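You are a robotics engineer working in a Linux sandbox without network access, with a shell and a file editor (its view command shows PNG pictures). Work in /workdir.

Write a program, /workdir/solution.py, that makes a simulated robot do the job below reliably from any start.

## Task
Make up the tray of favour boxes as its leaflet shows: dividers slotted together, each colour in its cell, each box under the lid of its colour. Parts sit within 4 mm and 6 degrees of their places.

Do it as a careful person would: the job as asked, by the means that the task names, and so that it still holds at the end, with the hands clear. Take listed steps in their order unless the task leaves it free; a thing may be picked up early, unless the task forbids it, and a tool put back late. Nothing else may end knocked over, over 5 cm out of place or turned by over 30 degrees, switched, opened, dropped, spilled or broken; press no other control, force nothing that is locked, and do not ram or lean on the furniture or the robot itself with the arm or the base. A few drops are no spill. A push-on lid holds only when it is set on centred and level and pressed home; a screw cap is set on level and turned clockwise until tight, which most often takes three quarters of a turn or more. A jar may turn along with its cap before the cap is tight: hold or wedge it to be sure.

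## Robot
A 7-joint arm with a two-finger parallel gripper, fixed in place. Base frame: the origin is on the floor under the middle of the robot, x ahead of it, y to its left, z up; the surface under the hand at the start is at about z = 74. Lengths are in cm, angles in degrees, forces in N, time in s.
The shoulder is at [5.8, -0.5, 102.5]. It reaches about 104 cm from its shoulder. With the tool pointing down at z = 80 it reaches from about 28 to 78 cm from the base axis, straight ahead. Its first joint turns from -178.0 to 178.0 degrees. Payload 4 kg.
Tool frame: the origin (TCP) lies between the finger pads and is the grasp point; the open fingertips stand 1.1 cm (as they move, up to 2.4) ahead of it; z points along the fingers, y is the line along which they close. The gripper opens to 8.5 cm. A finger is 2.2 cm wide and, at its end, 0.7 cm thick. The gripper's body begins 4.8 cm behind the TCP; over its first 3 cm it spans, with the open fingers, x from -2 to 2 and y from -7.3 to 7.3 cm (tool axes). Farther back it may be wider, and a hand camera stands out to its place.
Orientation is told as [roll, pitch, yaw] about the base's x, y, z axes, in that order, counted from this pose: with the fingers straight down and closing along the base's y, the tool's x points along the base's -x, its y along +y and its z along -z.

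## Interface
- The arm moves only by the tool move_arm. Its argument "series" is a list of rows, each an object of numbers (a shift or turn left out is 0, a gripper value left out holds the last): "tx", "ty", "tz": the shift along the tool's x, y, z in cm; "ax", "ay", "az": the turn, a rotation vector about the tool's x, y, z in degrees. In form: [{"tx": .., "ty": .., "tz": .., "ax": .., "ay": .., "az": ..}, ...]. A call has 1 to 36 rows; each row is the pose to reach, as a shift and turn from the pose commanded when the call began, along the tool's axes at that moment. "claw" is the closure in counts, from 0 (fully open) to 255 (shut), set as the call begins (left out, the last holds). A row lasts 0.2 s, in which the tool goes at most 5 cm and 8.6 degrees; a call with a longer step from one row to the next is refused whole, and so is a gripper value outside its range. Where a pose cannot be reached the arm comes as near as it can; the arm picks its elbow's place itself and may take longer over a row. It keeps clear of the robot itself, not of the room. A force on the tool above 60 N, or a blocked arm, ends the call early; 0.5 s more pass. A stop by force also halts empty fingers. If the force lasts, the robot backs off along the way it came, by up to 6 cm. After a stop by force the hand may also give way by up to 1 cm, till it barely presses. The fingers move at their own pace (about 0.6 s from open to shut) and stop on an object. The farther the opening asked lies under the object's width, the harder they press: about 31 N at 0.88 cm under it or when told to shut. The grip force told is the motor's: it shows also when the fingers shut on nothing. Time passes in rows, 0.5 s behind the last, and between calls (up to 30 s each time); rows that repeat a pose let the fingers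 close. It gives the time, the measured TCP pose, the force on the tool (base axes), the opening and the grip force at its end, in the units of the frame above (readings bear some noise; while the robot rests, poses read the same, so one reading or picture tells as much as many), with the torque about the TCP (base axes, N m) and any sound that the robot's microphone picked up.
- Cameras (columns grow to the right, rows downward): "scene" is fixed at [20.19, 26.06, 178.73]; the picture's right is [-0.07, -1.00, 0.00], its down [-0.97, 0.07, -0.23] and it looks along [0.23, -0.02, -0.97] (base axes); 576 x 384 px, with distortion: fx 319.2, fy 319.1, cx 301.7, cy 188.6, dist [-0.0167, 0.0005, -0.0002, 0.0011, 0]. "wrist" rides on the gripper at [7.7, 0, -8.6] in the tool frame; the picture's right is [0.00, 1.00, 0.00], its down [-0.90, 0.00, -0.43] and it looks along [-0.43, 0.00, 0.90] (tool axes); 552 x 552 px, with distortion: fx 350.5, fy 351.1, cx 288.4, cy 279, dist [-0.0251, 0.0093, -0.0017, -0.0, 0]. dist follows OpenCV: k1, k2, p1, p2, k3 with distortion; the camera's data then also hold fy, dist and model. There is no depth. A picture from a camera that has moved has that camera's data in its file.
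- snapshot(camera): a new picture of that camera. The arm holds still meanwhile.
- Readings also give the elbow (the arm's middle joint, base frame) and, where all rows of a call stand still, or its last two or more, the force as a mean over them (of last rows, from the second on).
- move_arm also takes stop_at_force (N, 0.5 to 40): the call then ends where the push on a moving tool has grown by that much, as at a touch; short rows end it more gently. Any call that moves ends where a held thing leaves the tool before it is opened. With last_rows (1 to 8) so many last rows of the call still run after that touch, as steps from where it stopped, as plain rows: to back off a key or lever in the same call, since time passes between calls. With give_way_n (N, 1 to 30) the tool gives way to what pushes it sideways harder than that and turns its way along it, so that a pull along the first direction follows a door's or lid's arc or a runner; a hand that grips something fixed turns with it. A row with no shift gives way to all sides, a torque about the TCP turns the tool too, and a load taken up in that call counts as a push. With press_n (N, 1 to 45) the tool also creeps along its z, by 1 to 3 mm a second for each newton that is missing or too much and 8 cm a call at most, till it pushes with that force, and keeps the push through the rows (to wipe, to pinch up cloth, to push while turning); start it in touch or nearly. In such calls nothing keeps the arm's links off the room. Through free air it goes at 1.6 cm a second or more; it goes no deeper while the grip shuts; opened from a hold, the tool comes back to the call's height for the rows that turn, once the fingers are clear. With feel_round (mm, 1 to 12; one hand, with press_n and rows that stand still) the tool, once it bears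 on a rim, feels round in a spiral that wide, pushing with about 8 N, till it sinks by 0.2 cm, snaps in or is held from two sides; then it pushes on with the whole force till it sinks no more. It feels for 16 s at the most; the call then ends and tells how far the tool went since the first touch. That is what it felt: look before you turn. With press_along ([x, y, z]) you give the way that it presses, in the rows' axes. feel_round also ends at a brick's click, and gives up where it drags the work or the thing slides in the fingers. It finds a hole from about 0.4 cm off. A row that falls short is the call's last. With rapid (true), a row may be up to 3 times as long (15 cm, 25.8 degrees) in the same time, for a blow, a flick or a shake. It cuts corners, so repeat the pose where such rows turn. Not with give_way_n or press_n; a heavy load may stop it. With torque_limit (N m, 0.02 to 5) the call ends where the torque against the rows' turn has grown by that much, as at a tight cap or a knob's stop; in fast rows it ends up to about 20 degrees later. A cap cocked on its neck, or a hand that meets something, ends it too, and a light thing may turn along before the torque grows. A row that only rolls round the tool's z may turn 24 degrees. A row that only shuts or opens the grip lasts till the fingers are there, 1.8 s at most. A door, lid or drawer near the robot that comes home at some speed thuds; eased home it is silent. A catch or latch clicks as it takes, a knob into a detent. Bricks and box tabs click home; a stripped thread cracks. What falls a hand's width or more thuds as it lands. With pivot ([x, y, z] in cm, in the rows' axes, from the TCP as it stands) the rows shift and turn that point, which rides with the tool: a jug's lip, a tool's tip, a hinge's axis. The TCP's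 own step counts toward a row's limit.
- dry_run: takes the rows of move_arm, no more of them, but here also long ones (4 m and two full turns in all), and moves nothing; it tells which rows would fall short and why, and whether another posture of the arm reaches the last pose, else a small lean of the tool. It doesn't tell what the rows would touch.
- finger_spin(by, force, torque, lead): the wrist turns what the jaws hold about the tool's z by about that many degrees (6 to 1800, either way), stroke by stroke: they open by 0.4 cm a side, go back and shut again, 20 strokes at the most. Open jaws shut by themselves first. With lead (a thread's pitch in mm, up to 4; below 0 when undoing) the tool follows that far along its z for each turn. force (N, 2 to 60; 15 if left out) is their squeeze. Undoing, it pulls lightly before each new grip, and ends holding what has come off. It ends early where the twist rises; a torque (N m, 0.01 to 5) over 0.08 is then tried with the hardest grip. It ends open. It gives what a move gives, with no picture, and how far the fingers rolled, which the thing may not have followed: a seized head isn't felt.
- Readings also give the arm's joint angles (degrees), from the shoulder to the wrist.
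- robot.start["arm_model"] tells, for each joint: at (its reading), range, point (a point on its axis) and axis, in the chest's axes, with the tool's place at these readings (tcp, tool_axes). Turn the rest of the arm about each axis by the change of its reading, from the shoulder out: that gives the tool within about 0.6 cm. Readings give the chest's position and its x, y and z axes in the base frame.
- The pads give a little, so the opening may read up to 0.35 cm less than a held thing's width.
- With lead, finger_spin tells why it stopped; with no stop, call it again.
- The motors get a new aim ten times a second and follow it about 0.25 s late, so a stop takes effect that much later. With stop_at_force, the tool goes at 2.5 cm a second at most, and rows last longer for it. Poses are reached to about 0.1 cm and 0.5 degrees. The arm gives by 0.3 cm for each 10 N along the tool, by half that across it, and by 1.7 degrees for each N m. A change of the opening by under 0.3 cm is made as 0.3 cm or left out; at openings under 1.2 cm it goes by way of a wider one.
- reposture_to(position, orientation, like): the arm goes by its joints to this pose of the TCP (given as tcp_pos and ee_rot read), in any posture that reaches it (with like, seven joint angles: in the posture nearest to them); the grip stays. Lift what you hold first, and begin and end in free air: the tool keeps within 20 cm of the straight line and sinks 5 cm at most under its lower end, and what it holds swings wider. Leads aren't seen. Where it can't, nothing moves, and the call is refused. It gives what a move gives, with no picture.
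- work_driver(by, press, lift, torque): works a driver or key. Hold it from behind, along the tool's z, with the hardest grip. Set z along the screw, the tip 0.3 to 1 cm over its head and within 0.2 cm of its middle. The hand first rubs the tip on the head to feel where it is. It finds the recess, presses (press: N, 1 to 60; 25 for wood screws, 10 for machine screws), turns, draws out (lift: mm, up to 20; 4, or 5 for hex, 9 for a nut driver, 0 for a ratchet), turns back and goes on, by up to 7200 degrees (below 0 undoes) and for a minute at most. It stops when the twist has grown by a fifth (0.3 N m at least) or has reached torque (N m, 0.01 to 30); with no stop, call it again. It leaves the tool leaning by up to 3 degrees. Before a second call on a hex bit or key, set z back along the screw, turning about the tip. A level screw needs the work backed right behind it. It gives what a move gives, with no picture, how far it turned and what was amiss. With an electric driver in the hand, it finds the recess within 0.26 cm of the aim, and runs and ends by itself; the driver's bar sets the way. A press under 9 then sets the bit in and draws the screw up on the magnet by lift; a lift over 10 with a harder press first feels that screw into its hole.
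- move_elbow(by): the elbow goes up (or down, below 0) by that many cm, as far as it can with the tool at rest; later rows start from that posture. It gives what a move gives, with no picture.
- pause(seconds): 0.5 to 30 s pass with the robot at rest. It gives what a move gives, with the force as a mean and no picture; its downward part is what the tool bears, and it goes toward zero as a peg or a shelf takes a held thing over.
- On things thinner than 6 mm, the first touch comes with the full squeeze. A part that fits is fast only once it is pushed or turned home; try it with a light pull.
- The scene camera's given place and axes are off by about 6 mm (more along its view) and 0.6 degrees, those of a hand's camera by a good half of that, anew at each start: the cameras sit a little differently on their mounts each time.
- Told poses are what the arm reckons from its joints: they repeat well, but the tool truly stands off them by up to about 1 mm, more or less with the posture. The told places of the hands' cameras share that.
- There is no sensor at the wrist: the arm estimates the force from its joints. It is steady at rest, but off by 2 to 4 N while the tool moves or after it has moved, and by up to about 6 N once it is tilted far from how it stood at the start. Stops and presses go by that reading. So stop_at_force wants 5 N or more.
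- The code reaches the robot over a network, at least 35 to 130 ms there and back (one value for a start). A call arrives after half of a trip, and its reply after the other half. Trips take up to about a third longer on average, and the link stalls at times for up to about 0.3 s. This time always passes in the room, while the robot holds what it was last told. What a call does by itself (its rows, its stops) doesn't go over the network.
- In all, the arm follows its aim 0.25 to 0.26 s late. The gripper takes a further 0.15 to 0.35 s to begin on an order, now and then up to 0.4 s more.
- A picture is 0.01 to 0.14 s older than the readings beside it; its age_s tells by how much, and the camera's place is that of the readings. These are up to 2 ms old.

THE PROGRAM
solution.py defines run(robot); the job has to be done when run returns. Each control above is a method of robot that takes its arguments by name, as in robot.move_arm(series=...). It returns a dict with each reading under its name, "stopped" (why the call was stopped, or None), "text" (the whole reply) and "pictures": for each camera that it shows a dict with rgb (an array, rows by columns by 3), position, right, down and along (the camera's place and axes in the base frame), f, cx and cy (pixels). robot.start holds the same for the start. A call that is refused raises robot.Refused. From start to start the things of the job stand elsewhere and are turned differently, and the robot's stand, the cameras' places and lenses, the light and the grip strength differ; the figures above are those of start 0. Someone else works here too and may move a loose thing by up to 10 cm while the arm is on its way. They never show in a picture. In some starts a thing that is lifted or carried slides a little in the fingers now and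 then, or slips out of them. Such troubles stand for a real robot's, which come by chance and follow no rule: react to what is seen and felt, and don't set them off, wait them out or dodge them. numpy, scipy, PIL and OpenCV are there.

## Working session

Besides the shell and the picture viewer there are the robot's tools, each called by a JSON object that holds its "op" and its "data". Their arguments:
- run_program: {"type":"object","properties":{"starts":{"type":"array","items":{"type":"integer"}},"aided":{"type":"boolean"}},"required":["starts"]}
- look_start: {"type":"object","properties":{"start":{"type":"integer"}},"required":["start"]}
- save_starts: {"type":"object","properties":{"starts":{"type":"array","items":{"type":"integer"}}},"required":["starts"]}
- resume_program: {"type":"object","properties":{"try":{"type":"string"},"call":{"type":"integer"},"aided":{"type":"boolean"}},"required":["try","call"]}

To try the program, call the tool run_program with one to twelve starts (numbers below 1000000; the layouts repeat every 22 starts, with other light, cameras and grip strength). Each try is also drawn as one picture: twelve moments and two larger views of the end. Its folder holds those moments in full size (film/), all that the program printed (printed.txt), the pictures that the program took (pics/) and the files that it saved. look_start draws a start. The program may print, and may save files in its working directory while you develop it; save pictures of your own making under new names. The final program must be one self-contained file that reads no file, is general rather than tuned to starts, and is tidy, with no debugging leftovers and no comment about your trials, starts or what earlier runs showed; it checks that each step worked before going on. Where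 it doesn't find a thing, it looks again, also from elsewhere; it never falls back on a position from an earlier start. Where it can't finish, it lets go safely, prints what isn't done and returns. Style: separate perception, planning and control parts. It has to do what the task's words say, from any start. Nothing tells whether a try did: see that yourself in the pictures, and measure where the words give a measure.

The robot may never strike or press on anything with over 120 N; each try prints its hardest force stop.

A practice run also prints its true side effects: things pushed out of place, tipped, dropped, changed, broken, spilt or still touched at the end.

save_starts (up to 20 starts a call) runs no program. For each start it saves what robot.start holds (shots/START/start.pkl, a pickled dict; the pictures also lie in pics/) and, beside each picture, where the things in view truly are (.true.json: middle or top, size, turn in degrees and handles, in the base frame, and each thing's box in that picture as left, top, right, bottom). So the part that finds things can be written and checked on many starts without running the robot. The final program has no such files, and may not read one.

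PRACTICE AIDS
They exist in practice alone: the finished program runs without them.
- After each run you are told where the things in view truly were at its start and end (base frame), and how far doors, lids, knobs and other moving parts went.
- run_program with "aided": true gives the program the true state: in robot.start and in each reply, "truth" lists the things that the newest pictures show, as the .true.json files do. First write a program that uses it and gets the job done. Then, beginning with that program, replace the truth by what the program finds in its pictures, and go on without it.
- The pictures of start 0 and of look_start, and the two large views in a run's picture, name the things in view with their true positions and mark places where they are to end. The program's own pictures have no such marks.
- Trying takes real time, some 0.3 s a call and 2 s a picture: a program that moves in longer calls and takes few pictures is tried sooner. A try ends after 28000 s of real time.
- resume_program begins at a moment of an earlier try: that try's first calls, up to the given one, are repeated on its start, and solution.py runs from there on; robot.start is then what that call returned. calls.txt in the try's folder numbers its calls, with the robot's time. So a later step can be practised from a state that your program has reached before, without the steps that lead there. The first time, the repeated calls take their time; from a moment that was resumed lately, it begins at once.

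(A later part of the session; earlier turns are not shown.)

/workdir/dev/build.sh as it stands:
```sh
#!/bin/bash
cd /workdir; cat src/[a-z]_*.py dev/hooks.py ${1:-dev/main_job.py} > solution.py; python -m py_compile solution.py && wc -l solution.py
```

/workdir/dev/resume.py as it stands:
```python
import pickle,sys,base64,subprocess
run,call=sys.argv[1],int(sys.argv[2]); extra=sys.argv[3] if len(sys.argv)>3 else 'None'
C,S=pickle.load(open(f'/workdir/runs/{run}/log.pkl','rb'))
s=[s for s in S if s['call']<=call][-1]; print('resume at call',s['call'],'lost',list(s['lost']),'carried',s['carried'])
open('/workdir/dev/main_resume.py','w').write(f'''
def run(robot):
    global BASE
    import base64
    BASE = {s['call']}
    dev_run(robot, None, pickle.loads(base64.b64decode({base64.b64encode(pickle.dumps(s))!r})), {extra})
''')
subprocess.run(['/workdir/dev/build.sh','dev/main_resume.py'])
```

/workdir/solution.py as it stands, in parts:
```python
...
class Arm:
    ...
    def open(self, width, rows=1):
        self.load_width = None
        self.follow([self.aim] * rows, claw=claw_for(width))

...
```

{"op": "run_program", "data": {"starts": [216,219,221,222,223,224,225,226]}}

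```text
start 216: the program ran to its end; ended at 749 s after 391 calls; force stops 0; side effects: none; picture: runs/040_start216/film.png
truly, at the start (base frame, cm): brown favour tray middle [49.1, 24.5, 75.2], turned -34.0 degrees; long slotted divider middle [57.6, 45.7, 76.1], turned -61.0 degrees; short slotted divider middle [51.0, 42.0, 76.1], turned -61.0 degrees; short slotted divider middle [54.3, 43.8, 76.1], turned -61.0 degrees; red favour box middle [36.1, 21.0, 76.0], turned -118.0 degrees; red favour box lid middle [41.9, 14.3, 74.8], turned 114.0 degrees; yellow favour box middle [34.6, 34.7, 76.0], turned -135.0 degrees; yellow favour box lid middle [68.0, -6.5, 74.8], turned 113.0 degrees; green favour box middle [29.5, 43.0, 76.0], turned 70.0 degrees; green favour box lid middle [71.9, 29.6, 74.8], turned 88.0 degrees; pink favour box middle [34.7, 59.1, 76.0], turned -120.0 degrees; pink favour box lid middle [67.0, 15.5, 74.8], turned -107.0 degrees; blue favour box middle [18.7, 39.4, 76.0], turned 178.0 degrees; blue favour box lid middle [60.9, -1.0, 74.8], turned 158.0 degrees; white favour box middle [42.3, 40.0, 76.0], turned -46.0 degrees; white favour box lid middle [58.9, 10.0, 74.8], turned -71.0 degrees
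truly, at the end (base frame, cm): brown favour tray middle [48.9, 24.9, 75.2], turned -34.0 degrees; long slotted divider middle [48.9, 25.0, 75.4], turned 146.0 degrees; red favour box lid middle [46.1, 30.3, 77.7], turned 145.0 degrees; yellow favour box lid middle [50.5, 27.2, 77.7], turned 56.0 degrees; green favour box lid middle [55.1, 24.1, 77.7], turned 56.0 degrees; pink favour box lid middle [43.0, 25.9, 77.7], turned -35.0 degrees; blue favour box lid middle [47.5, 22.8, 77.7], turned -124.0 degrees; white favour box lid middle [51.9, 19.7, 77.7], turned -35.0 degrees; divider rack middle [54.3, 43.8, 74.7], turned -61.0 degrees; favour tray leaflet middle [67.6, 59.1, 87.3], turned -48.0 degrees
DONE {'second short divider': 1, 'white box': 1, 'blue box': 1, 'green lid': 1, 'white lid': 1}

start 219: the program ran to its end; ended at 850 s after 444 calls; force stops 0; side effects: none; picture: runs/040_start219/film.png
truly, at the start (base frame, cm): brown favour tray middle [37.7, 28.3, 75.2], turned 85.0 degrees; long slotted divider middle [59.6, 46.6, 76.1], turned -42.0 degrees; short slotted divider middle [54.5, 41.0, 76.1], turned -42.0 degrees; short slotted divider middle [57.0, 43.8, 76.1], turned -42.0 degrees; red favour box middle [32.0, 46.4, 76.0], turned 6.0 degrees; red favour box lid middle [54.0, 19.2, 74.8], turned -120.0 degrees; yellow favour box middle [15.0, 57.7, 76.0], turned 105.0 degrees; yellow favour box lid middle [65.1, 34.0, 74.8], turned -124.0 degrees; green favour box middle [34.7, 57.4, 76.0], turned -54.0 degrees; green favour box lid middle [69.9, 17.8, 74.8], turned 117.0 degrees; pink favour box middle [47.2, 54.9, 76.0], turned -43.0 degrees; pink favour box lid middle [60.3, 25.2, 74.8], turned -11.0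 degrees; blue favour box middle [25.3, 62.0, 76.0], turned -147.0 degrees; blue favour box lid middle [77.5, 35.5, 74.8], turned 35.0 degrees; white favour box middle [16.9, 48.5, 76.0], turned -144.0 degrees; white favour box lid middle [59.1, 12.1, 74.8], turned 8.0 degrees
truly, at the end (base frame, cm): brown favour tray middle [37.5, 28.7, 75.2], turned 85.0 degrees; short slotted divider middle [37.3, 26.0, 75.4], turned -5.0 degrees; red favour box lid middle [40.7, 33.8, 77.7], turned -94.0 degrees; yellow favour box lid middle [40.2, 28.4, 77.7], turned -95.0 degrees; green favour box lid middle [39.8, 23.0, 77.7], turned 175.0 degrees; pink favour box lid middle [35.4, 34.2, 77.7], turned -5.0 degrees; blue favour box lid middle [34.9, 28.9, 77.7], turned 175.0 degrees; white favour box lid middle [34.5, 23.4, 77.7], turned -5.0 degrees; divider rack middle [57.0, 43.8, 74.7], turned -42.0 degrees; favour tray leaflet middle [64.7, 60.3, 87.3], turned -46.0 degrees
DONE {'yellow box': 1, 'pink box': 1, 'blue box': 1, 'green lid': 1, 'blue lid': 1}

start 221: the program ran to its end; ended at 1357 s after 648 calls; force stops 0; side effects: none; picture: runs/040_start221/film.png
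truly, at the start (base frame, cm): brown favour tray middle [57.5, 14.5, 75.2], turned -90.0 degrees; long slotted divider middle [74.6, 18.7, 76.1], turned -88.0 degrees; short slotted divider middle [67.0, 18.5, 76.1], turned -88.0 degrees; short slotted divider middle [70.8, 18.6, 76.1], turned -88.0 degrees; red favour box middle [50.0, 50.5, 76.0], turned 147.0 degrees; red favour box lid middle [45.9, 24.7, 74.8], turned 36.0 degrees; yellow favour box middle [65.3, 30.3, 76.0], turned -175.0 degrees; yellow favour box lid middle [50.3, -5.8, 74.8], turned -28.0 degrees; green favour box middle [71.5, 42.5, 76.0], turned 99.0 degrees; green favour box lid middle [62.6, -15.0, 74.8], turned 127.0 degrees; pink favour box middle [48.5, 37.2, 76.0], turned 64.0 degrees; pink favour box lid middle [59.9, 0.0, 74.8], turned -123.0 degrees; blue favour box middle [44.0, 11.3, 76.0], turned -143.0 degrees; blue favour box lid middle [70.9, 4.9, 74.8], turned -120.0 degrees; white favour box middle [58.5, 42.9, 76.0], turned -124.0 degrees; white favour box lid middle [71.5, -22.5, 74.8], turned -59.0 degrees
truly, at the end (base frame, cm): brown favour tray middle [57.3, 14.6, 75.2], turned -90.0 degrees; short slotted divider middle [57.4, 17.4, 75.4], turned 180.0 degrees; red favour box lid middle [60.1, 20.1, 77.7], turned 0.0 degrees; yellow favour box lid middle [60.1, 14.6, 77.7], turned 90.0 degrees; green favour box lid middle [60.2, 9.2, 77.7], turned -90.0 degrees; pink favour box lid middle [54.7, 20.2, 77.7], turned -180.0 degrees; blue favour box lid middle [54.8, 14.7, 77.7], turned -90.0 degrees; white favour box lid middle [54.8, 9.3, 77.7], turned -90.0 degrees; divider rack middle [71.1, 17.9, 74.7], turned -88.0 degrees; favour tray leaflet middle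 [96.1, 16.4, 87.3], turned -88.0 degrees
DONE {'second short divider': 4, 'pink box': 1, 'white box': 1, 'yellow lid': 1, 'blue lid': 1, 'white lid': 1}

start 222: the program ran to its end; ended at 785 s after 403 calls; force stops 0; side effects: none; picture: runs/040_start222/film.png
truly, at the start (base frame, cm): brown favour tray middle [47.9, 19.9, 75.2], turned 38.0 degrees; long slotted divider middle [66.4, 32.5, 76.1], turned -39.0 degrees; short slotted divider middle [61.6, 26.5, 76.1], turned -39.0 degrees; short slotted divider middle [64.0, 29.5, 76.1], turned -39.0 degrees; red favour box middle [35.1, 40.5, 76.0], turned -39.0 degrees; red favour box lid middle [56.2, 9.6, 74.8], turned 81.0 degrees; yellow favour box middle [25.4, 41.4, 76.0], turned -17.0 degrees; yellow favour box lid middle [84.5, 9.9, 74.8], turned -47.0 degrees; green favour box middle [72.5, 16.8, 76.0], turned -129.0 degrees; green favour box lid middle [73.6, -17.1, 74.8], turned -147.0 degrees; pink favour box middle [51.0, 51.2, 76.0], turned 130.0 degrees; pink favour box lid middle [64.2, 0.0, 74.8], turned 119.0 degrees; blue favour box middle [29.0, 24.9, 76.0], turned -27.0 degrees; blue favour box lid middle [68.8, 9.1, 74.8], turned -123.0 degrees; white favour box middle [44.6, 38.5, 76.0], turned 57.0 degrees; white favour box lid middle [73.8, -4.9, 74.8], turned -166.0 degrees
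truly, at the end (base frame, cm): brown favour tray middle [48.0, 20.2, 75.2], turned 38.0 degrees; short slotted divider middle [46.0, 18.5, 75.4], turned -52.0 degrees; red favour box lid middle [54.1, 21.4, 77.7], turned 38.0 degrees; yellow favour box lid middle [49.7, 18.0, 77.7], turned -52.0 degrees; green favour box lid middle [45.5, 14.7, 77.7], turned -52.0 degrees; pink favour box lid middle [50.7, 25.6, 77.7], turned 38.0 degrees; blue favour box lid middle [46.4, 22.3, 77.7], turned 38.0 degrees; white favour box lid middle [42.1, 18.9, 77.7], turned -142.0 degrees; divider rack middle [63.9, 29.4, 74.7], turned -39.0 degrees; favour tray leaflet middle [84.3, 42.6, 87.3], turned -49.0 degrees
DONE {'blue box': 1, 'red lid': 1, 'pink lid': 1, 'blue lid': 1}

start 223: the program ran to its end; ended at 1187 s after 565 calls; force stops 0; side effects: none; picture: runs/040_start223/film.png
truly, at the start (base frame, cm): brown favour tray middle [38.5, 31.6, 75.2], turned 40.0 degrees; long slotted divider middle [52.3, 47.8, 76.1], turned -51.0 degrees; short slotted divider middle [46.4, 43.0, 76.1], turned -51.0 degrees; short slotted divider middle [49.4, 45.4, 76.1], turned -51.0 degrees; red favour box middle [18.5, 44.8, 76.0], turned 138.0 degrees; red favour box lid middle [44.6, 14.3, 74.8], turned 72.0 degrees; yellow favour box middle [22.4, 34.2, 76.0], turned -110.0 degrees; yellow favour box lid middle [63.2, 3.9, 74.8], turned 121.0 degrees; green favour box middle [35.0, 55.6, 76.0], turned 77.0 degrees; green favour box lid middle [54.6, 12.3, 74.8], turned -42.0 degrees; pink favour box middle [30.0, 64.4, 76.0], turned 158.0 degrees; pink favour box lid middle [73.0, 30.9, 74.8], turned -158.0 degrees; blue favour box middle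 [9.9, 52.7, 76.0], turned 177.0 degrees; blue favour box lid middle [49.6, 24.8, 74.8], turned -32.0 degrees; white favour box middle [31.4, 46.2, 76.0], turned -76.0 degrees; white favour box lid middle [59.5, 19.3, 74.8], turned 69.0 degrees
truly, at the end (base frame, cm): brown favour tray middle [38.3, 31.6, 75.2], turned 39.0 degrees; short slotted divider middle [36.1, 29.9, 75.4], turned -51.0 degrees; red favour box lid middle [32.4, 30.3, 77.7], turned 129.0 degrees; yellow favour box lid middle [36.6, 33.8, 77.7], turned 129.0 degrees; green favour box lid middle [40.8, 37.3, 77.7], turned -51.0 degrees; pink favour box lid middle [35.8, 26.1, 77.7], turned 129.0 degrees; blue favour box middle [39.9, 29.4, 76.3], turned 129.0 degrees; blue favour box lid middle [39.9, 29.4, 77.7], turned -141.0 degrees; white favour box lid middle [44.1, 33.0, 77.7], turned 129.0 degrees; divider rack middle [49.5, 45.5, 74.7], turned -51.0 degrees; favour tray leaflet middle [61.7, 59.2, 87.3], turned -46.0 degrees
DONE {'long divider': 2, 'first short divider': 1, 'second short divider': 1, 'red box': 1, 'yellow box': 1, 'white box': 2, 'blue box': 1, 'pink lid': 1, 'blue lid': 1}

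start 224: the program ran to its end; ended at 1223 s after 607 calls; force stops 0; side effects: none; picture: runs/040_start224/film.png
truly, at the start (base frame, cm): brown favour tray middle [49.9, 25.4, 75.2], turned -135.0 degrees; long slotted divider middle [68.4, 43.3, 76.1], turned -47.0 degrees; short slotted divider middle [62.8, 38.1, 76.1], turned -47.0 degrees; short slotted divider middle [65.6, 40.7, 76.1], turned -47.0 degrees; red favour box middle [28.0, 39.6, 76.0], turned 47.0 degrees; red favour box lid middle [74.5, 10.8, 74.8], turned -119.0 degrees; yellow favour box middle [32.4, 31.6, 76.0], turned -55.0 degrees; yellow favour box lid middle [89.8, 16.9, 74.8], turned -126.0 degrees; green favour box middle [36.4, 57.7, 76.0], turned 33.0 degrees; green favour box lid middle [69.3, -4.8, 74.8], turned 26.0 degrees; pink favour box middle [53.0, 48.9, 76.0], turned -146.0 degrees; pink favour box lid middle [63.9, 20.3, 74.8], turned 136.0 degrees; blue favour box middle [49.4, 39.6, 76.0], turned 157.0 degrees; blue favour box lid middle [59.2, 10.7, 74.8], turned 75.0 degrees; white favour box middle [43.0, 51.9, 76.0], turned 44.0 degrees; white favour box lid middle [87.9, 2.6, 74.8], turned -64.0 degrees
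truly, at the end (base frame, cm): brown favour tray middle [50.3, 25.4, 75.2], turned -136.0 degrees; short slotted divider middle [48.4, 23.5, 75.4], turned -46.0 degrees; red favour box lid middle [56.2, 27.2, 77.7], turned -47.0 degrees; yellow favour box lid middle [52.2, 23.4, 77.7], turned -136.0 degrees; green favour box lid middle [48.3, 19.7, 77.7], turned 44.0 degrees; pink favour box lid middle [52.4, 31.1, 77.7], turned 134.0 degrees; blue favour box lid middle [48.5, 27.4, 77.7], turned 44.0 degrees; white favour box lid middle [44.5, 23.5, 77.7], turned -47.0 degrees; divider rack middle [65.6, 40.7, 74.7], turned -47.0 degrees; favour tray leaflet middle [75.1, 58.5, 87.3], turned -52.0 degrees
DONE {'long divider': 2, 'green box': 1, 'pink box': 3, 'red lid': 1, 'pink lid': 1, 'blue lid': 1}

start 225: the program ran to its end; ended at 912 s after 490 calls; force stops 0; side effects: none; picture: runs/040_start225/film.png
truly, at the start (base frame, cm): brown favour tray middle [50.3, 15.1, 75.2], turned -84.0 degrees; long slotted divider middle [67.0, 29.3, 76.1], turned -58.0 degrees; short slotted divider middle [60.5, 25.3, 76.1], turned -58.0 degrees; short slotted divider middle [63.8, 27.3, 76.1], turned -58.0 degrees; red favour box middle [57.4, 41.1, 76.0], turned 71.0 degrees; red favour box lid middle [63.0, -3.8, 74.8], turned 14.0 degrees; yellow favour box middle [26.7, 41.5, 76.0], turned -153.0 degrees; yellow favour box lid middle [88.2, 8.3, 74.8], turned 105.0 degrees; green favour box middle [36.3, 50.8, 76.0], turned -113.0 degrees; green favour box lid middle [77.2, 17.5, 74.8], turned -100.0 degrees; pink favour box middle [52.6, 48.4, 76.0], turned 93.0 degrees; pink favour box lid middle [66.4, 7.9, 74.8], turned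 -153.0 degrees; blue favour box middle [33.1, 31.6, 76.0], turned 79.0 degrees; blue favour box lid middle [80.0, 0.9, 74.8], turned 35.0 degrees; white favour box middle [44.5, 33.5, 76.0], turned 74.0 degrees; white favour box lid middle [74.5, -7.6, 74.8], turned 123.0 degrees
truly, at the end (base frame, cm): brown favour tray middle [50.3, 15.3, 75.2], turned -84.0 degrees; short slotted divider middle [50.0, 18.1, 75.4], turned 5.0 degrees; red favour box lid middle [52.5, 21.0, 77.7], turned 6.0 degrees; yellow favour box lid middle [53.0, 15.6, 77.7], turned -175.0 degrees; green favour box lid middle [53.5, 10.3, 77.7], turned 6.0 degrees; pink favour box lid middle [47.1, 20.6, 77.7], turned -174.0 degrees; blue favour box lid middle [47.6, 15.1, 77.7], turned 5.0 degrees; white favour box lid middle [48.2, 9.8, 77.7], turned 96.0 degrees; divider rack middle [63.8, 27.3, 74.7], turned -58.0 degrees
DONE {'second short divider': 1, 'green box': 1, 'pink box': 1, 'green lid': 2}

start 226: the program ran to its end; ended at 841 s after 452 calls; force stops 0; side effects: none; picture: runs/040_start226/film.png
truly, at the start (base frame, cm): brown favour tray middle [50.6, 30.8, 75.2], turned -44.0 degrees; long slotted divider middle [65.7, 42.5, 76.1], turned -51.0 degrees; short slotted divider middle [59.8, 37.8, 76.1], turned -51.0 degrees; short slotted divider middle [62.8, 40.1, 76.1], turned -51.0 degrees; red favour box middle [46.8, 63.5, 76.0], turned 129.0 degrees; red favour box lid middle [61.1, 15.4, 74.8], turned -135.0 degrees; yellow favour box middle [36.8, 40.4, 76.0], turned -45.0 degrees; yellow favour box lid middle [79.7, 15.0, 74.8], turned 162.0 degrees; green favour box middle [37.3, 29.1, 76.0], turned -3.0 degrees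; green favour box lid middle [67.8, 7.0, 74.8], turned -143.0 degrees; pink favour box middle [35.2, 52.4, 76.0], turned -146.0 degrees; pink favour box lid middle [42.7, 21.2, 74.8], turned -67.0 degrees; blue favour box middle [26.4, 40.3, 76.0], turned -15.0 degrees; blue favour box lid middle [67.9, 29.0, 74.8], turned 46.0 degrees; white favour box middle [52.5, 45.2, 76.0], turned -84.0 degrees; white favour box lid middle [47.8, 13.1, 74.8], turned -75.0 degrees
truly, at the end (base frame, cm): brown favour tray middle [50.5, 31.3, 75.2], turned -45.0 degrees; short slotted divider middle [48.6, 33.2, 75.4], turned 44.0 degrees; red favour box lid middle [48.7, 37.0, 77.7], turned -46.0 degrees; yellow favour box lid middle [52.5, 33.2, 77.7], turned 135.0 degrees; green favour box lid middle [56.3, 29.4, 77.7], turned 135.0 degrees; pink favour box middle [44.8, 33.3, 76.3], turned -135.0 degrees; pink favour box lid middle [44.8, 33.3, 77.7], turned -45.0 degrees; blue favour box middle [48.7, 29.4, 76.3], turned -45.0 degrees; blue favour box lid middle [48.7, 29.4, 77.7], turned 45.0 degrees; white favour box lid middle [52.5, 25.5, 77.7], turned -45.0 degrees; divider rack middle [62.8, 40.1, 74.7], turned -51.0 degrees; favour tray leaflet middle [73.6, 61.5, 87.3], turned -43.0 degrees
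DONE {'second short divider': 1, 'green box': 1, 'white box': 1, 'red lid': 1}
```

```bash
cd /workdir && cat tmp/chk.py | head -30; python3 dev/resume.py 039_start219 51 "lambda job: all(map(job.in_place, DIVIDERS))"
```

```text
import numpy as np
D={
213:((44.1,22.8,-46),[(42.3,28.7,44),(46.1,24.8,134),(49.8,20.9,-135),(38.5,24.8,-136),(42.2,21.0,44),(46.0,17.1,-136)]),
282:((48.5,25.0,-34),[(45.5,30.4,146),(50.0,27.4,56),(54.6,24.2,56),(42.5,25.9,-34),(47.0,22.9,-124),(51.5,19.8,-34)]),
300:((49.2,21.0,-136),[(55.1,22.7,44),(51.2,19.0,-46),(47.3,15.3,-46),(51.4,26.6,-137),(47.5,23.0,-136),(43.4,19.3,44)]),
301:((44.2,22.5,-45),[(42.3,28.3,45),(46.1,24.5,135),(49.8,20.7,-135),(38.5,24.5,-135),(42.2,20.7,45),(46.2,16.8,135)]),
302:((44.8,18.0,80),[(48.4,22.9,80),(47.5,17.5,170),(46.6,12.3,80),(43.1,23.9,80),(42.3,18.6,80),(41.3,13.2,-10)]),
303:((42.7,27.0,-49),[(41.2,33.0,131),(44.8,28.8,131),(48.4,24.7,41),(37.1,29.4,131),(40.7,25.3,-48),(44.3,21.2,41)]),
304:((48.8,24.2,-34),[(45.9,29.5,146),(50.4,26.4,56),(54.9,23.3,56),(42.9,25.0,-34),(47.3,22.0,-124),(51.8,19.0,-34)]),
305:((48.4,23.9,-38),[(45.9,29.4,-38),(50.2,26.0,-38),(54.5,22.7,52),(42.5,25.1,52),(46.8,21.8,52),(51.1,18.4,142)]),
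306:((38.4,29.1,-52),[(37.2,35.0,-52),(40.6,30.7,129),(44.0,26.5,-142),(32.8,31.7,-53),(36.4,27.5,129),(39.7,23.3,-142)]),
307:((37.6,28.8,85),[(40.8,34.0,-96),(40.3,28.6,-95),(39.9,23.2,175),(35.5,34.6,-6),(34.9,29.1,86),(34.5,23.6,-6)]),
308:((44.0,16.2,-89),[(46.8,21.7,91),(46.8,16.3,-89),(46.8,10.8,1),(41.4,21.6,91),(41.4,16.1,1),(41.5,10.6,0)]),
309:((57.6,15.4,-91),[(60.4,20.8,-1),(60.4,15.4,179),(60.3,9.8,-91),(55.0,20.8,179),(55.0,15.5,-91),(54.9,10.1,0)])}
for s,(t,L) in D.items():
    a=np.radians(t[2]); R=np.array([[np.cos(a),-np.sin(a)],[np.sin(a),np.cos(a)]])
    loc=(np.array(L)[:,:2]-t[:2])@R
    want=np.array([(x,y) for y in (2.72,-2.72) for x in (-5.44,0,5.44)])
    e=[np.linalg.norm(loc-k*want,axis=1).max() for k in (1,-1)]
    print(s,np.round(min(e),2),'as tray' if e[0]<e[1] else 'half turn',max(abs((l[2]-t[2]+45)%90-45) for l in L))
2475 solution.py
resume at call 51 lost [] carried None
```

{"op": "resume_program", "data": {"try": "039_start219", "call": 51}}

```text
start 219: the program ran to its end; ended at 294 s after 83 calls; force stops 0; side effects: none; picture: runs/041_start219/film.png
truly, at the start (base frame, cm): brown favour tray middle [37.7, 28.3, 75.2], turned 85.0 degrees; long slotted divider middle [59.6, 46.6, 76.1], turned -42.0 degrees; short slotted divider middle [54.5, 41.0, 76.1], turned -42.0 degrees; short slotted divider middle [57.0, 43.8, 76.1], turned -42.0 degrees; red favour box middle [32.0, 46.4, 76.0], turned 6.0 degrees; red favour box lid middle [54.0, 19.2, 74.8], turned -120.0 degrees; yellow favour box middle [15.0, 57.7, 76.0], turned 105.0 degrees; yellow favour box lid middle [65.1, 34.0, 74.8], turned -124.0 degrees; green favour box middle [34.7, 57.4, 76.0], turned -54.0 degrees; green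 favour box lid middle [69.9, 17.8, 74.8], turned 117.0 degrees; pink favour box middle [47.2, 54.9, 76.0], turned -43.0 degrees; pink favour box lid middle [60.3, 25.2, 74.8], turned -11.0 degrees; blue favour box middle [25.3, 62.0, 76.0], turned -147.0 degrees; blue favour box lid middle [77.5, 35.5, 74.8], turned 35.0 degrees; white favour box middle [16.9, 48.5, 76.0], turned -144.0 degrees; white favour box lid middle [59.1, 12.1, 74.8], turned 8.0 degrees
truly, at the end (base frame, cm): brown favour tray middle [37.7, 28.4, 75.2], turned 85.0 degrees; long slotted divider middle [37.7, 28.4, 75.4], turned 85.0 degrees; short slotted divider middle [38.0, 31.1, 75.4], turned -5.0 degrees; short slotted divider middle [37.5, 25.7, 75.4], turned -5.0 degrees; red favour box middle [32.0, 46.4, 76.0], turned 6.0 degrees; red favour box lid middle [54.0, 19.2, 74.8], turned -120.0 degrees; yellow favour box middle [15.0, 57.7, 76.0], turned 105.0 degrees; yellow favour box lid middle [65.1, 34.0, 74.8], turned -124.0 degrees; green favour box middle [34.7, 57.4, 76.0], turned -54.0 degrees; green favour box lid middle [69.9, 17.8, 74.8], turned 117.0 degrees; pink favour box middle [47.2, 54.9, 76.0], turned -43.0 degrees; pink favour box lid middle [60.3, 25.2, 74.8], turned -11.0 degrees; blue favour box middle [25.3, 62.0, 76.0], turned -147.0 degrees; blue favour box lid middle [77.5, 35.5, 74.8], turned 35.0 degrees; white favour box middle [16.9, 48.5, 76.0], turned -144.0 degrees; white favour box lid middle [59.1, 12.1, 74.8], turned 8.0 degrees
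FAILED Unfinished('dev stop') {'second short divider': 1}
```

```bash
cd /workdir && cat dev/final.sh && bash dev/final.sh && wc solution.py && awk 'length>120' solution.py | head; python3 -m pyflakes solution.py; grep -n "note(" solution.py | head; grep -n -i -E "trial|start [0-9]|earlier run|debug|chaos" solution.py | head; ls; ls old
```

```text
#!/bin/bash
cd /workdir; cat src/[a-z]_*.py | grep -vE '^\s*(for sighting in sightings: )?note\(' > solution.py; python -m py_compile solution.py && wc -l solution.py
2385 solution.py
  2385  14329 118154 solution.py
__pycache__
dev
old
pics
runs
shots
solution.py
src
start0
tmp
final_ctx7a.py
src_ctx3
src_ctx6
src_ctx7
python3.13: No module named pyflakes
```

```bash
cd /workdir && cp solution.py old/final_ctx8.py && cp -r src old/src_ctx8 && cat > tmp/lint.py <<'EOF'
import ast,sys,builtins,re
src=open('/workdir/solution.py').read()
t=ast.parse(src)
defined=set(dir(builtins))
top={}
for n in t.body:
    if isinstance(n,(ast.FunctionDef,ast.ClassDef)): top[n.name]=n.lineno
    elif isinstance(n,ast.Assign):
        for x in ast.walk(n):
            if isinstance(x,ast.Name) and isinstance(x.ctx,ast.Store): top[x.id]=n.lineno
    elif isinstance(n,(ast.Import,ast.ImportFrom)):
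        for a in n.names: top[(a.asname or a.name).split('.')[0]]=n.lineno
stores=set(x.id for x in ast.walk(t) if isinstance(x,ast.Name) and isinstance(x.ctx,ast.Store))|set(x.arg for x in ast.walk(t) if isinstance(x,ast.arg))|set(x.name for x in ast.walk(t) if isinstance(x,(ast.FunctionDef,ast.ClassDef)))|set(x.name for x in ast.walk(t) if isinstance(x,ast.ExceptHandler) and x.name)
loads=[x for x in ast.walk(t) if isinstance(x,ast.Name) and isinstance(x.ctx,ast.Load)]
for x in loads:
    if x.id not in defined and x.id not in top and x.id not in stores: print('undefined',x.id,x.lineno)
used=set(x.id for x in loads)
for k,l in top.items():
    if k not in used and k!='run': print('unused',k,l)
attrs=set(x.attr for x in ast.walk(t) if isinstance(x,ast.Attribute))
for c in t.body:
    if isinstance(c,ast.ClassDef):
        for m in c.body:
            if isinstance(m,ast.FunctionDef) and not m.name.startswith('__') and m.name not in attrs: print('unused method',c.name,m.name)
# unused locals
for f in ast.walk(t):
    if isinstance(f,ast.FunctionDef):
        st=[x for x in ast.walk(f) if isinstance(x,ast.Name) and isinstance(x.ctx,ast.Store)]
        ld=set(x.id for x in ast.walk(f) if isinstance(x,ast.Name) and isinstance(x.ctx,ast.Load))
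        for x in st:
            if x.id not in ld and not x.id.startswith('_'): print('unused local',f.name,x.id,x.lineno)
EOF
python3 tmp/lint.py; grep -n "print(" solution.py; grep -n "open(" solution.py | head
```

```text
984:def footprint(view):
992:    return find_standing(view, shapes, footprint(view), 0.85 * (view.camera.t[2] - TABLE_Z), freedom)
2381:        print("The tray is made up.")
2384:        print(f"Stopped: {trouble}. Not in place: {undone}.")
1913:    def open(self, width, rows=1):
2148:            arm.open(0.8, 5)
2149:        arm.open(held.width + (1.6 if held.width == DIVIDER_THICKNESS else 0.9))
2276:        arm.open(0.0)
```

```bash
cd /workdir && sed -n 1,420p solution.py
```

```text
"""Makes up a tray of favour boxes: dividers, six boxes and their lids, as the leaflet shows.

The parts of the program, in order: the kit's and the hand's geometry, perception, planning,
control, and the job itself. Lengths are in cm, angles in degrees, all in the base frame.
"""
import collections
import contextlib
import copy
import functools
import itertools

import cv2
import numpy as np
from scipy.optimize import linear_sum_assignment
from scipy.spatial import cKDTree
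from scipy.spatial.transform import Rotation

# ======================================================================================
# Geometry
# ======================================================================================

TABLE_Z = 74.0
SHOULDER = np.array([6.0, 0.0, 102.5])
UP = np.array([0.0, 0.0, 1.0])
TOOL_DOWN = np.diag([-1.0, 1.0, -1.0])
FULL_OPENING = 8.5
CAMERA_IN_TOOL = np.array([7.7, 0.0, -8.6])    # roughly; good enough to aim it
SIGHT_LINE = np.array([-0.18, 0.0, 0.98])    # through the middle of what the hand leaves free
COLOURS = ("red", "yellow", "green", "pink", "blue", "white")
DIVIDERS = ("long divider", "first short divider", "second short divider")
BOXES, LIDS = (tuple(f"{colour} {kind}" for colour in COLOURS) for kind in ("box", "lid"))

TRAY_LENGTH, TRAY_WIDTH, TRAY_HEIGHT, TRAY_WALL = 16.5, 11.05, 2.5, 0.25
BOX_SIDE, BOX_HEIGHT, CARD = 4.8, 4.0, 0.15
LID_SIDE, LID_HEIGHT = 5.2, 1.6
LID_SEAT = 2.65    # of a lid's lower edge, over its box's foot
LONG_LENGTH, SHORT_LENGTH, DIVIDER_HEIGHT, DIVIDER_THICKNESS = 15.8, 10.37, 2.2, 0.4
CELL_PITCH, SLOT_WIDTH, SLOT_MOUTH = 5.46, 0.5, 0.9
SLOT_PLAY = 14.0    # degrees by which a divider can turn in a slot
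RACK_PITCH, RACK_FLOOR, RACK_TOP = 3.8, 1.0, 1.5
LEAFLET_WIDTH, LEAFLET_HEIGHT, LEAFLET_SLOPE, LEAFLET_FOOT = 41.3, 29.5, 60.0, 1.2


def turn(axis, degrees):
    return Rotation.from_euler(axis, degrees, degrees=True).as_matrix()


def wrap(angle, period=360.0):
    return (angle + period / 2) % period - period / 2


def unit(vector):
    return vector / np.maximum(np.linalg.norm(vector, axis=-1, keepdims=True), 1e-9)


def bearing(vector):
    return float(np.degrees(np.arctan2(vector[1], vector[0])))


def angle_between(a, b):
    return float(np.degrees(np.arccos(np.clip(unit(a) @ unit(b), -1, 1))))


class Pose:
    """A rigid transform: axes R (as columns) and origin t."""

    def __init__(self, t=(0, 0, 0), R=np.eye(3)):
        self.t, self.R = np.array(t, float), np.array(R, float)

    @staticmethod
    def flat(x, y, z, yaw=0.0):
        return Pose((x, y, z), turn("z", yaw))

    def __matmul__(self, other):
        return Pose(self.R @ other.t + self.t, self.R @ other.R)

    def inverse(self):
        return Pose(-self.R.T @ self.t, self.R.T)

    def apply(self, points):
        return np.asarray(points, float) @ self.R.T + self.t

    def local(self, points):
        return (np.asarray(points, float) - self.t) @ self.R

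    def shifted(self, shift):
        return Pose(self.t + shift, self.R)

    def raised(self, height):
        return self.shifted(height * UP)

    def backed(self, distance):
        """Drawn back along its own z."""
        return self.shifted(-distance * self.R[:, 2])

    def turned(self, axis, degrees):
        return Pose(self.t, self.R @ turn(axis, degrees))

    def angle_to(self, other):
        return float(np.degrees(Rotation.from_matrix(self.R.T @ other.R).magnitude()))

    @property
    def yaw(self):
        return bearing(self.R[:, 0])

    @property
    def tilt(self):
        return angle_between(self.R[:, 2], UP)


def block(x0, x1, y0, y1, z0, z1):
    return [[min(x0, x1), min(y0, y1), min(z0, z1)], [max(x0, x1), max(y0, y1), max(z0, z1)]]


def outline(length, width, z, inset=0.0):
    """The four sides of a level rectangle, each stopping `inset` short of the corners."""
    x, y = length / 2, width / 2
    return ([((inset - x, s * y, z), (x - inset, s * y, z)) for s in (-1, 1)]
            + [((s * x, inset - y, z), (s * x, y - inset, z)) for s in (-1, 1)])


def uprights(length, width, z0, z1):
    return [((i * length / 2, j * width / 2, z0), (i * length / 2, j * width / 2, z1))
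            for i in (-1, 1) for j in (-1, 1)]


def walls(length, width, z0, z1, thickness):
    x, y = length / 2, width / 2
    return ([block(-x, x, s * y, s * (y - thickness), z0, z1) for s in (-1, 1)]
            + [block(s * x, s * (x - thickness), -y, y, z0, z1) for s in (-1, 1)])


def wall_points(length, width, heights):
    return [np.add(a, np.subtract(b, a) * k) for z in heights
            for a, b in outline(length, width, z) for k in (0.15, 0.32, 0.5, 0.68, 0.85)]


def face_points(length, width, z, count=4):
    return [(x, y, z) for x in np.linspace(-length / 2, length / 2, count)
            for y in np.linspace(-width / 2, width / 2, count)]


SIDE_EDGE = 0.4    # the weight of edges that show well only on a part that has fallen over


class Shape:
    """A part, with its origin under its middle: solid blocks, sampled edges and colour probes.

    `edges` holds (segments, weight) pairs; edges of weight 1 show best while the part stands upright.
    """

    def __init__(self, size, blocks, edges=(), probes=None, spacing=0.3):
        self.size = np.array(size, float)
        self.blocks = np.array(blocks, float)
        self.probes = {name: np.array(points, float) for name, points in (probes or {}).items()}
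        self.edges = [(segment, weight) for group, weight in edges for segment in group]
        samples = []
        for segment, weight in self.edges:
            a, b = np.array(segment, float)
            length = np.linalg.norm(b - a)
            count = max(3, int(min(length / spacing, 24)))
            margin = min(0.2 / length, 0.35)
            samples += [np.r_[a + (b - a) * k, (b - a) / length, weight]
                        for k in np.linspace(margin, 1 - margin, count)]
        samples = np.array(samples).reshape(-1, 7)
        self.points, self.tangents = samples[:, :3], samples[:, 3:6]
        self.weights = samples[:, 6]
        self.corners = np.array([corner for low, high in self.blocks for corner in itertools.product(*zip(low, high))])

    def cloud(self):
        """Points all through the blocks, too close together for a finger to pass between them."""
        spacing = max(0.4, self.size[0] / 35)
        return np.array([point for low, high in self.blocks for point in itertools.product(
            *(np.linspace(a, b, int(np.ceil((b - a) / spacing)) + 1) for a, b in zip(low, high)))])

    def wire(self):
        """Points close together on every edge of the part itself, those of the blocks included."""
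        lines = [(a, b) for (a, b), _ in self.edges if a[2] <= self.corners[:, 2].max()]
        for low, high in self.blocks:
            corners = np.array(list(itertools.product(*zip(low, high))))
            lines += [(a, b) for a, b in itertools.combinations(corners, 2) if np.count_nonzero(a - b) == 1]
        return np.vstack([np.linspace(a, b, int(np.linalg.norm(np.subtract(b, a)) / 0.12) + 2) for a, b in lines])


def open_box_shape(length, width, height, wall, probes):
    inner = (length - 2 * wall, width - 2 * wall)
    blocks = walls(length, width, 0, height, wall)
    blocks.append(block(-length / 2, length / 2, -width / 2, width / 2, 0, wall))
    edges = [(outline(length, width, height) + outline(*inner, height), 1.0),
             (outline(length, width, 0) + uprights(length, width, 0, height), SIDE_EDGE),
             (outline(*inner, wall), 0.15)]
    return Shape((length, width, height), blocks, edges, probes)


def lid_shape():
    side, top, inner = LID_SIDE, LID_HEIGHT, LID_SIDE - 2 * CARD
    blocks = walls(side, side, 0, top, CARD)
    blocks.append(block(-side / 2, side / 2, -side / 2, side / 2, top - CARD, top))
    edges = [(outline(side, side, top), 1.0),
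             (outline(3.93, 3.93, top, 0.3) + outline(3.67, 3.67, top, 0.2), 0.7),
             (outline(side, side, 0) + outline(inner, inner, 0) + uprights(side, side, 0, top), SIDE_EDGE),
             (outline(inner, inner, top - CARD), 0.15)]
    ring = [(0.33 * np.cos(a), 0.33 * np.sin(a), top) for a in np.arange(8) * np.pi / 4]
    paint = wall_points(2.5, 2.5, [top, top - CARD]) + wall_points(side, side, [top / 2])
    return Shape((side, side, top), blocks, edges, {"paint": paint, "emblem": ring})


def divider_shape(length, slots, slots_up):
    half, y, top = length / 2, DIVIDER_THICKNESS / 2, DIVIDER_HEIGHT
    mouth, back = (top, 0.0) if slots_up else (0.0, top)
    cuts = [-half] + [x + s * SLOT_WIDTH / 2 for x in slots for s in (-1, 1)] + [half]
    blocks = [block(-half, half, -y, y, back, top / 2)]
    blocks += [block(a, b, -y, y, top / 2, mouth) for a, b in zip(cuts[::2], cuts[1::2])]
    lips = [-half] + [x + s * SLOT_MOUTH / 2 for x in slots for s in (-1, 1)] + [half]
    along = {back: [((-half, s * y, back), (half, s * y, back)) for s in (-1, 1)],
             mouth: [((a, s * y, mouth), (b, s * y, mouth))
                     for a, b in zip(lips[::2], lips[1::2]) for s in (-1, 1)]}
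    ends = {z: [((x, -y, z), (x, y, z)) for x in (-half, half)] for z in (0.0, top)}
    slot_lips = [((x, -y, mouth), (x, y, mouth)) for x in lips[1:-1]]
    slot_sides = [((x, s * y, top / 2), (x, s * y, 0.8 * mouth + 0.1 * top)) for x in cuts[1:-1] for s in (-1, 1)]
    slot_ends = [((a, s * y, top / 2), (b, s * y, top / 2)) for a, b in zip(cuts[1::2], cuts[2::2]) for s in (-1, 1)]
    edges = [(along[top] + ends[top], 1.0),
             (along[0.0] + ends[0.0] + slot_lips + slot_sides + slot_ends + uprights(length, 2 * y, 0, top), SIDE_EDGE)]
    spots = [x for x in np.linspace(0.6 - half, half - 0.6, 14) if min(abs(x - np.array(slots))) > 0.6]
    probes = {"paint": [(x, 0, top) for x in spots] + [(x, s * y, 1.5) for x in spots for s in (-1, 1)]}
    return Shape((length, 2 * y, top), blocks, edges, probes)


def rack_shape():
    rails = [(k * RACK_PITCH + s * 0.25, k * RACK_PITCH + s) for k in (-1, 0, 1) for s in (-1, 1)]
    tops = [k * RACK_PITCH + s * DIVIDER_THICKNESS / 2 for k in (-1, 0, 1) for s in (-1, 1)]
    blocks = [block(-4.5, 4.5, -5.35, 5.35, 0, RACK_FLOOR)]
    blocks += [block(-4.5, 4.5, a, b, RACK_FLOOR, RACK_TOP) for a, b in rails]
    edges = [(outline(9, 10.7, RACK_FLOOR), 1.0), (outline(9, 10.7, 0), 0.4),
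             ([((-4.5, b, RACK_TOP), (4.5, b, RACK_TOP)) for _, b in rails], 0.4),
             ([((x, a, RACK_TOP), (x, b, RACK_TOP)) for a, b in rails for x in (-4.5, 4.5)], 0.4),
             ([((-5, y, RACK_FLOOR + DIVIDER_HEIGHT), (5, y, RACK_FLOOR + DIVIDER_HEIGHT)) for y in tops], 0.7)]
    paint = [(x, y, RACK_FLOOR) for x in np.linspace(-4, 4, 7) for y in (-5.05, -1.9, 1.9, 5.05)]
    return Shape((9, 10.7, RACK_FLOOR), blocks, edges, {"paint": paint})


def leaflet_shape():
    """The board, with its origin in the middle of its lower edge and y running up its slope."""
    x, low = LEAFLET_WIDTH / 2, -LEAFLET_FOOT
    lines = [((-x, y, 0), (x, y, 0)) for y in np.linspace(low, LEAFLET_HEIGHT, 20)]
    return Shape((LEAFLET_WIDTH, LEAFLET_HEIGHT, 0), [block(-x, x, low, LEAFLET_HEIGHT, -0.5, 0)], [(lines, 1.0)])


BOX = open_box_shape(BOX_SIDE, BOX_SIDE, BOX_HEIGHT, CARD, {
    "paint": wall_points(BOX_SIDE, BOX_SIDE, (1.2, 2.2, 3.2)) + face_points(3.4, 3.4, 0),
    "rim": wall_points(BOX_SIDE - CARD, BOX_SIDE - CARD, [BOX_HEIGHT]),
    "lining": wall_points(BOX_SIDE - 2 * CARD, BOX_SIDE - 2 * CARD, (1.2, 2.6)) + face_points(3, 3, CARD)})
TRAY = open_box_shape(TRAY_LENGTH, TRAY_WIDTH, TRAY_HEIGHT, TRAY_WALL, {
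    "paint": face_points(14, 9, TRAY_WALL, 6) + wall_points(TRAY_LENGTH, TRAY_WIDTH, [1.4])})
LID = lid_shape()
LONG = divider_shape(LONG_LENGTH, (-CELL_PITCH / 2, CELL_PITCH / 2), slots_up=True)
SHORT = divider_shape(SHORT_LENGTH, (0.0,), slots_up=False)
RACK = rack_shape()
LEAFLET = leaflet_shape()


class Body:
    """A shape at a pose."""

    def __init__(self, shape, pose):
        self.shape, self.pose = shape, pose

    @property
    def middle(self):
        return self.pose.apply([0, 0, self.shape.size[2] / 2])

    def points(self):
        return self.pose.apply(self.shape.points)

    def weights(self):
        weights = self.shape.weights
        return weights if self.pose.tilt < 10 else np.where(weights == SIDE_EDGE, 1.0, weights)

    def corners(self):
        return self.pose.apply(self.shape.corners)

    def cloud(self):
        return self.pose.apply(self.shape.cloud)

    def carried(self, motion):
        return Body(self.shape, motion @ self.pose)

    def hides(self, points, eye, margin):
        """Which points lie behind this body (grown by the margin), as seen from the eye."""
        start = self.pose.local(points)[:, None]
        ray = self.pose.local(eye) - start
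        ray[np.abs(ray) < 1e-9] = 1e-9
        a = (self.shape.blocks[:, 0] - margin - start) / ray
        b = (self.shape.blocks[:, 1] + margin - start) / ray
        enter, leave = np.minimum(a, b).max(2), np.maximum(a, b).min(2)
        return ((enter < leave) & (leave > 0) & (enter < 1)).any(1)

    def distance(self, points):
        """The least distance from this body to any of the points (below 0 if one is inside)."""
        local = self.pose.local(points)[:, None]
        outside = np.maximum(self.shape.blocks[:, 0] - local, local - self.shape.blocks[:, 1])
        depth = np.minimum(outside.max(2), 0)
        return float((np.linalg.norm(np.maximum(outside, 0), axis=2) + depth).min(initial=np.inf))


def joined(bodies):
    """One shape, of the first body's size, for bodies that stand upright and about square to the axes."""
    blocks, edges = [], []
    for body in bodies:
        pose = Pose.flat(*body.pose.t, 90 * round(body.pose.yaw / 90))
        blocks += [np.sort(pose.apply(corners), 0) for corners in body.shape.blocks]
        edges += [([pose.apply(segment)], weight) for segment, weight in body.shape.edges if weight >= SIDE_EDGE]
    return Shape(bodies[0].shape.size, blocks, edges, spacing=0.5)


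def shape_of(name):
    kinds = {"tray": TRAY, "rack": RACK, "box": BOX, "lid": LID, "divider": LONG if "long" in name else SHORT}
    return kinds[name.split()[-1]]


def paint_of(name):
    return name.split()[0] if shape_of(name) in (BOX, LID) else "brown"


def symmetry(shape):
    return 90 if shape in (BOX, LID) else 180


def lying(shape, R):
    """The shape's pose when it is turned by R and touches the plane z = 0, with its middle over the origin."""
    middle = R @ (0, 0, shape.size[2] / 2)
    return Pose((-middle[0], -middle[1], -(shape.corners @ R[2]).min()), R)


def fingertip_reach(opening):
    """How far the fingertips stand ahead of the TCP: the fingers swing on parallel links."""
    return 1.05 + 0.955 * (np.sqrt(5.715 ** 2 - (opening / 2 - 0.49) ** 2) - 4.304)


def finger_blocks(opening):
    tip, y = fingertip_reach(opening), opening / 2
    blocks = []
    for s in (-1, 1):
        blocks += [block(-1.1, 1.1, s * y, s * (y + 0.75), tip - 3.9, tip),
                   block(-1.1, 1.1, s * y, s * (y + 1.45), tip - 3.9, tip - 1.3),
                   block(-1.95, 1.95, s * (y - 0.1), s * (y + 3.2), tip - 6.5, tip - 3.5)]
    return blocks


@functools.lru_cache(maxsize=256)
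def hand_shape(opening, whole=False):
    blocks = finger_blocks(opening) + [block(-2, 2, -7.3, 7.3, -9, -4.4)]
    if whole:
        blocks += [block(-5, 11, -5.5, 5.5, -17, -6.5), block(-5.5, 5.5, -5.5, 5.5, -36, -8)]
    return Shape((0, 0, 0), blocks)


# ======================================================================================
# Perception: pictures, and fitting a shape's edges to them
# ======================================================================================

EDGE_NOISE = 0.7    # px for one edge sample; large, because the samples of an edge err together
RESTING = (3.0, 3.0, 0.01, 0.02, 0.02, 20.0)    # how free a pose is: x, y, z, then the turns


def told_camera(picture):
    u, _, vt = np.linalg.svd(np.array([picture[k] for k in ("right", "down", "along")]).T)
    return Pose(picture["position"], u @ vt)


class View:
    """One picture with its camera; `mount` corrects the camera's told place and axes."""

    def __init__(self, picture, hand, mount):
        self.told = told_camera(picture)
        self.focal = np.array([picture["f"], picture.get("fy", picture["f"])])
        self.centre = np.array([picture["cx"], picture["cy"]])
        self.distortion = np.array(picture.get("dist", np.zeros(5)), float)
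        self.rgb = cv2.GaussianBlur(picture["rgb"].astype(np.float32), (0, 0), 0.6)
        self.size = np.array(self.rgb.shape[1::-1])
        smooth = cv2.blur(self.rgb, (5, 1))
        self.grain = float(np.median(np.linalg.norm(smooth[1:] - smooth[:-1], axis=2)))
        self.hand = hand
        self.set_mount(mount)

    def set_mount(self, mount):
        self.camera = self.told @ Pose(mount[:3], Rotation.from_rotvec(mount[3:], degrees=True).as_matrix())

    def project(self, points):
        local = self.camera.local(points)
        depth = np.maximum(local[..., 2], 1e-3)
        x, y = np.clip(local[..., 0] / depth, -2, 2), np.clip(local[..., 1] / depth, -2, 2)
        k1, k2, p1, p2, k3 = self.distortion
        r = x * x + y * y
        scale = 1 + r * (k1 + r * (k2 + r * k3))
        return np.stack([x * scale + 2 * p1 * x * y + p2 * (r + 2 * x * x),
                         y * scale + p1 * (r + 2 * y * y) + 2 * p2 * x * y], -1) * self.focal + self.centre

    def sensitivity(self, points, normals):
        """Pixels moved along each normal for each cm that its point moves (one 3-vector a point)."""
        base = self.project(points)
        return np.stack([((self.project(points + 0.01 * axis) - base) * normals).sum(1) * 100
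                         for axis in np.eye(3)], 1)

    def framed(self, pixels, border):
        return ((pixels > border) & (pixels < self.size - 1 - border)).all(-1)

    def sample(self, pixels):
        pixels = pixels.astype(np.float32)
        return cv2.remap(self.rgb, pixels[..., 0], pixels[..., 1], cv2.INTER_CUBIC,
                         borderMode=cv2.BORDER_REPLICATE)

    def shows(self, points, body=None, others=()):
        """Which points are in the picture and not behind their own body, the others or the hand."""
        seen = self.framed(self.project(points), 5)
        screens = [(other, 0.04) for other in others] + [(body, -0.004), (self.hand, 0.1)]
        for screen, margin in screens:
            if screen is not None and seen.any():
```

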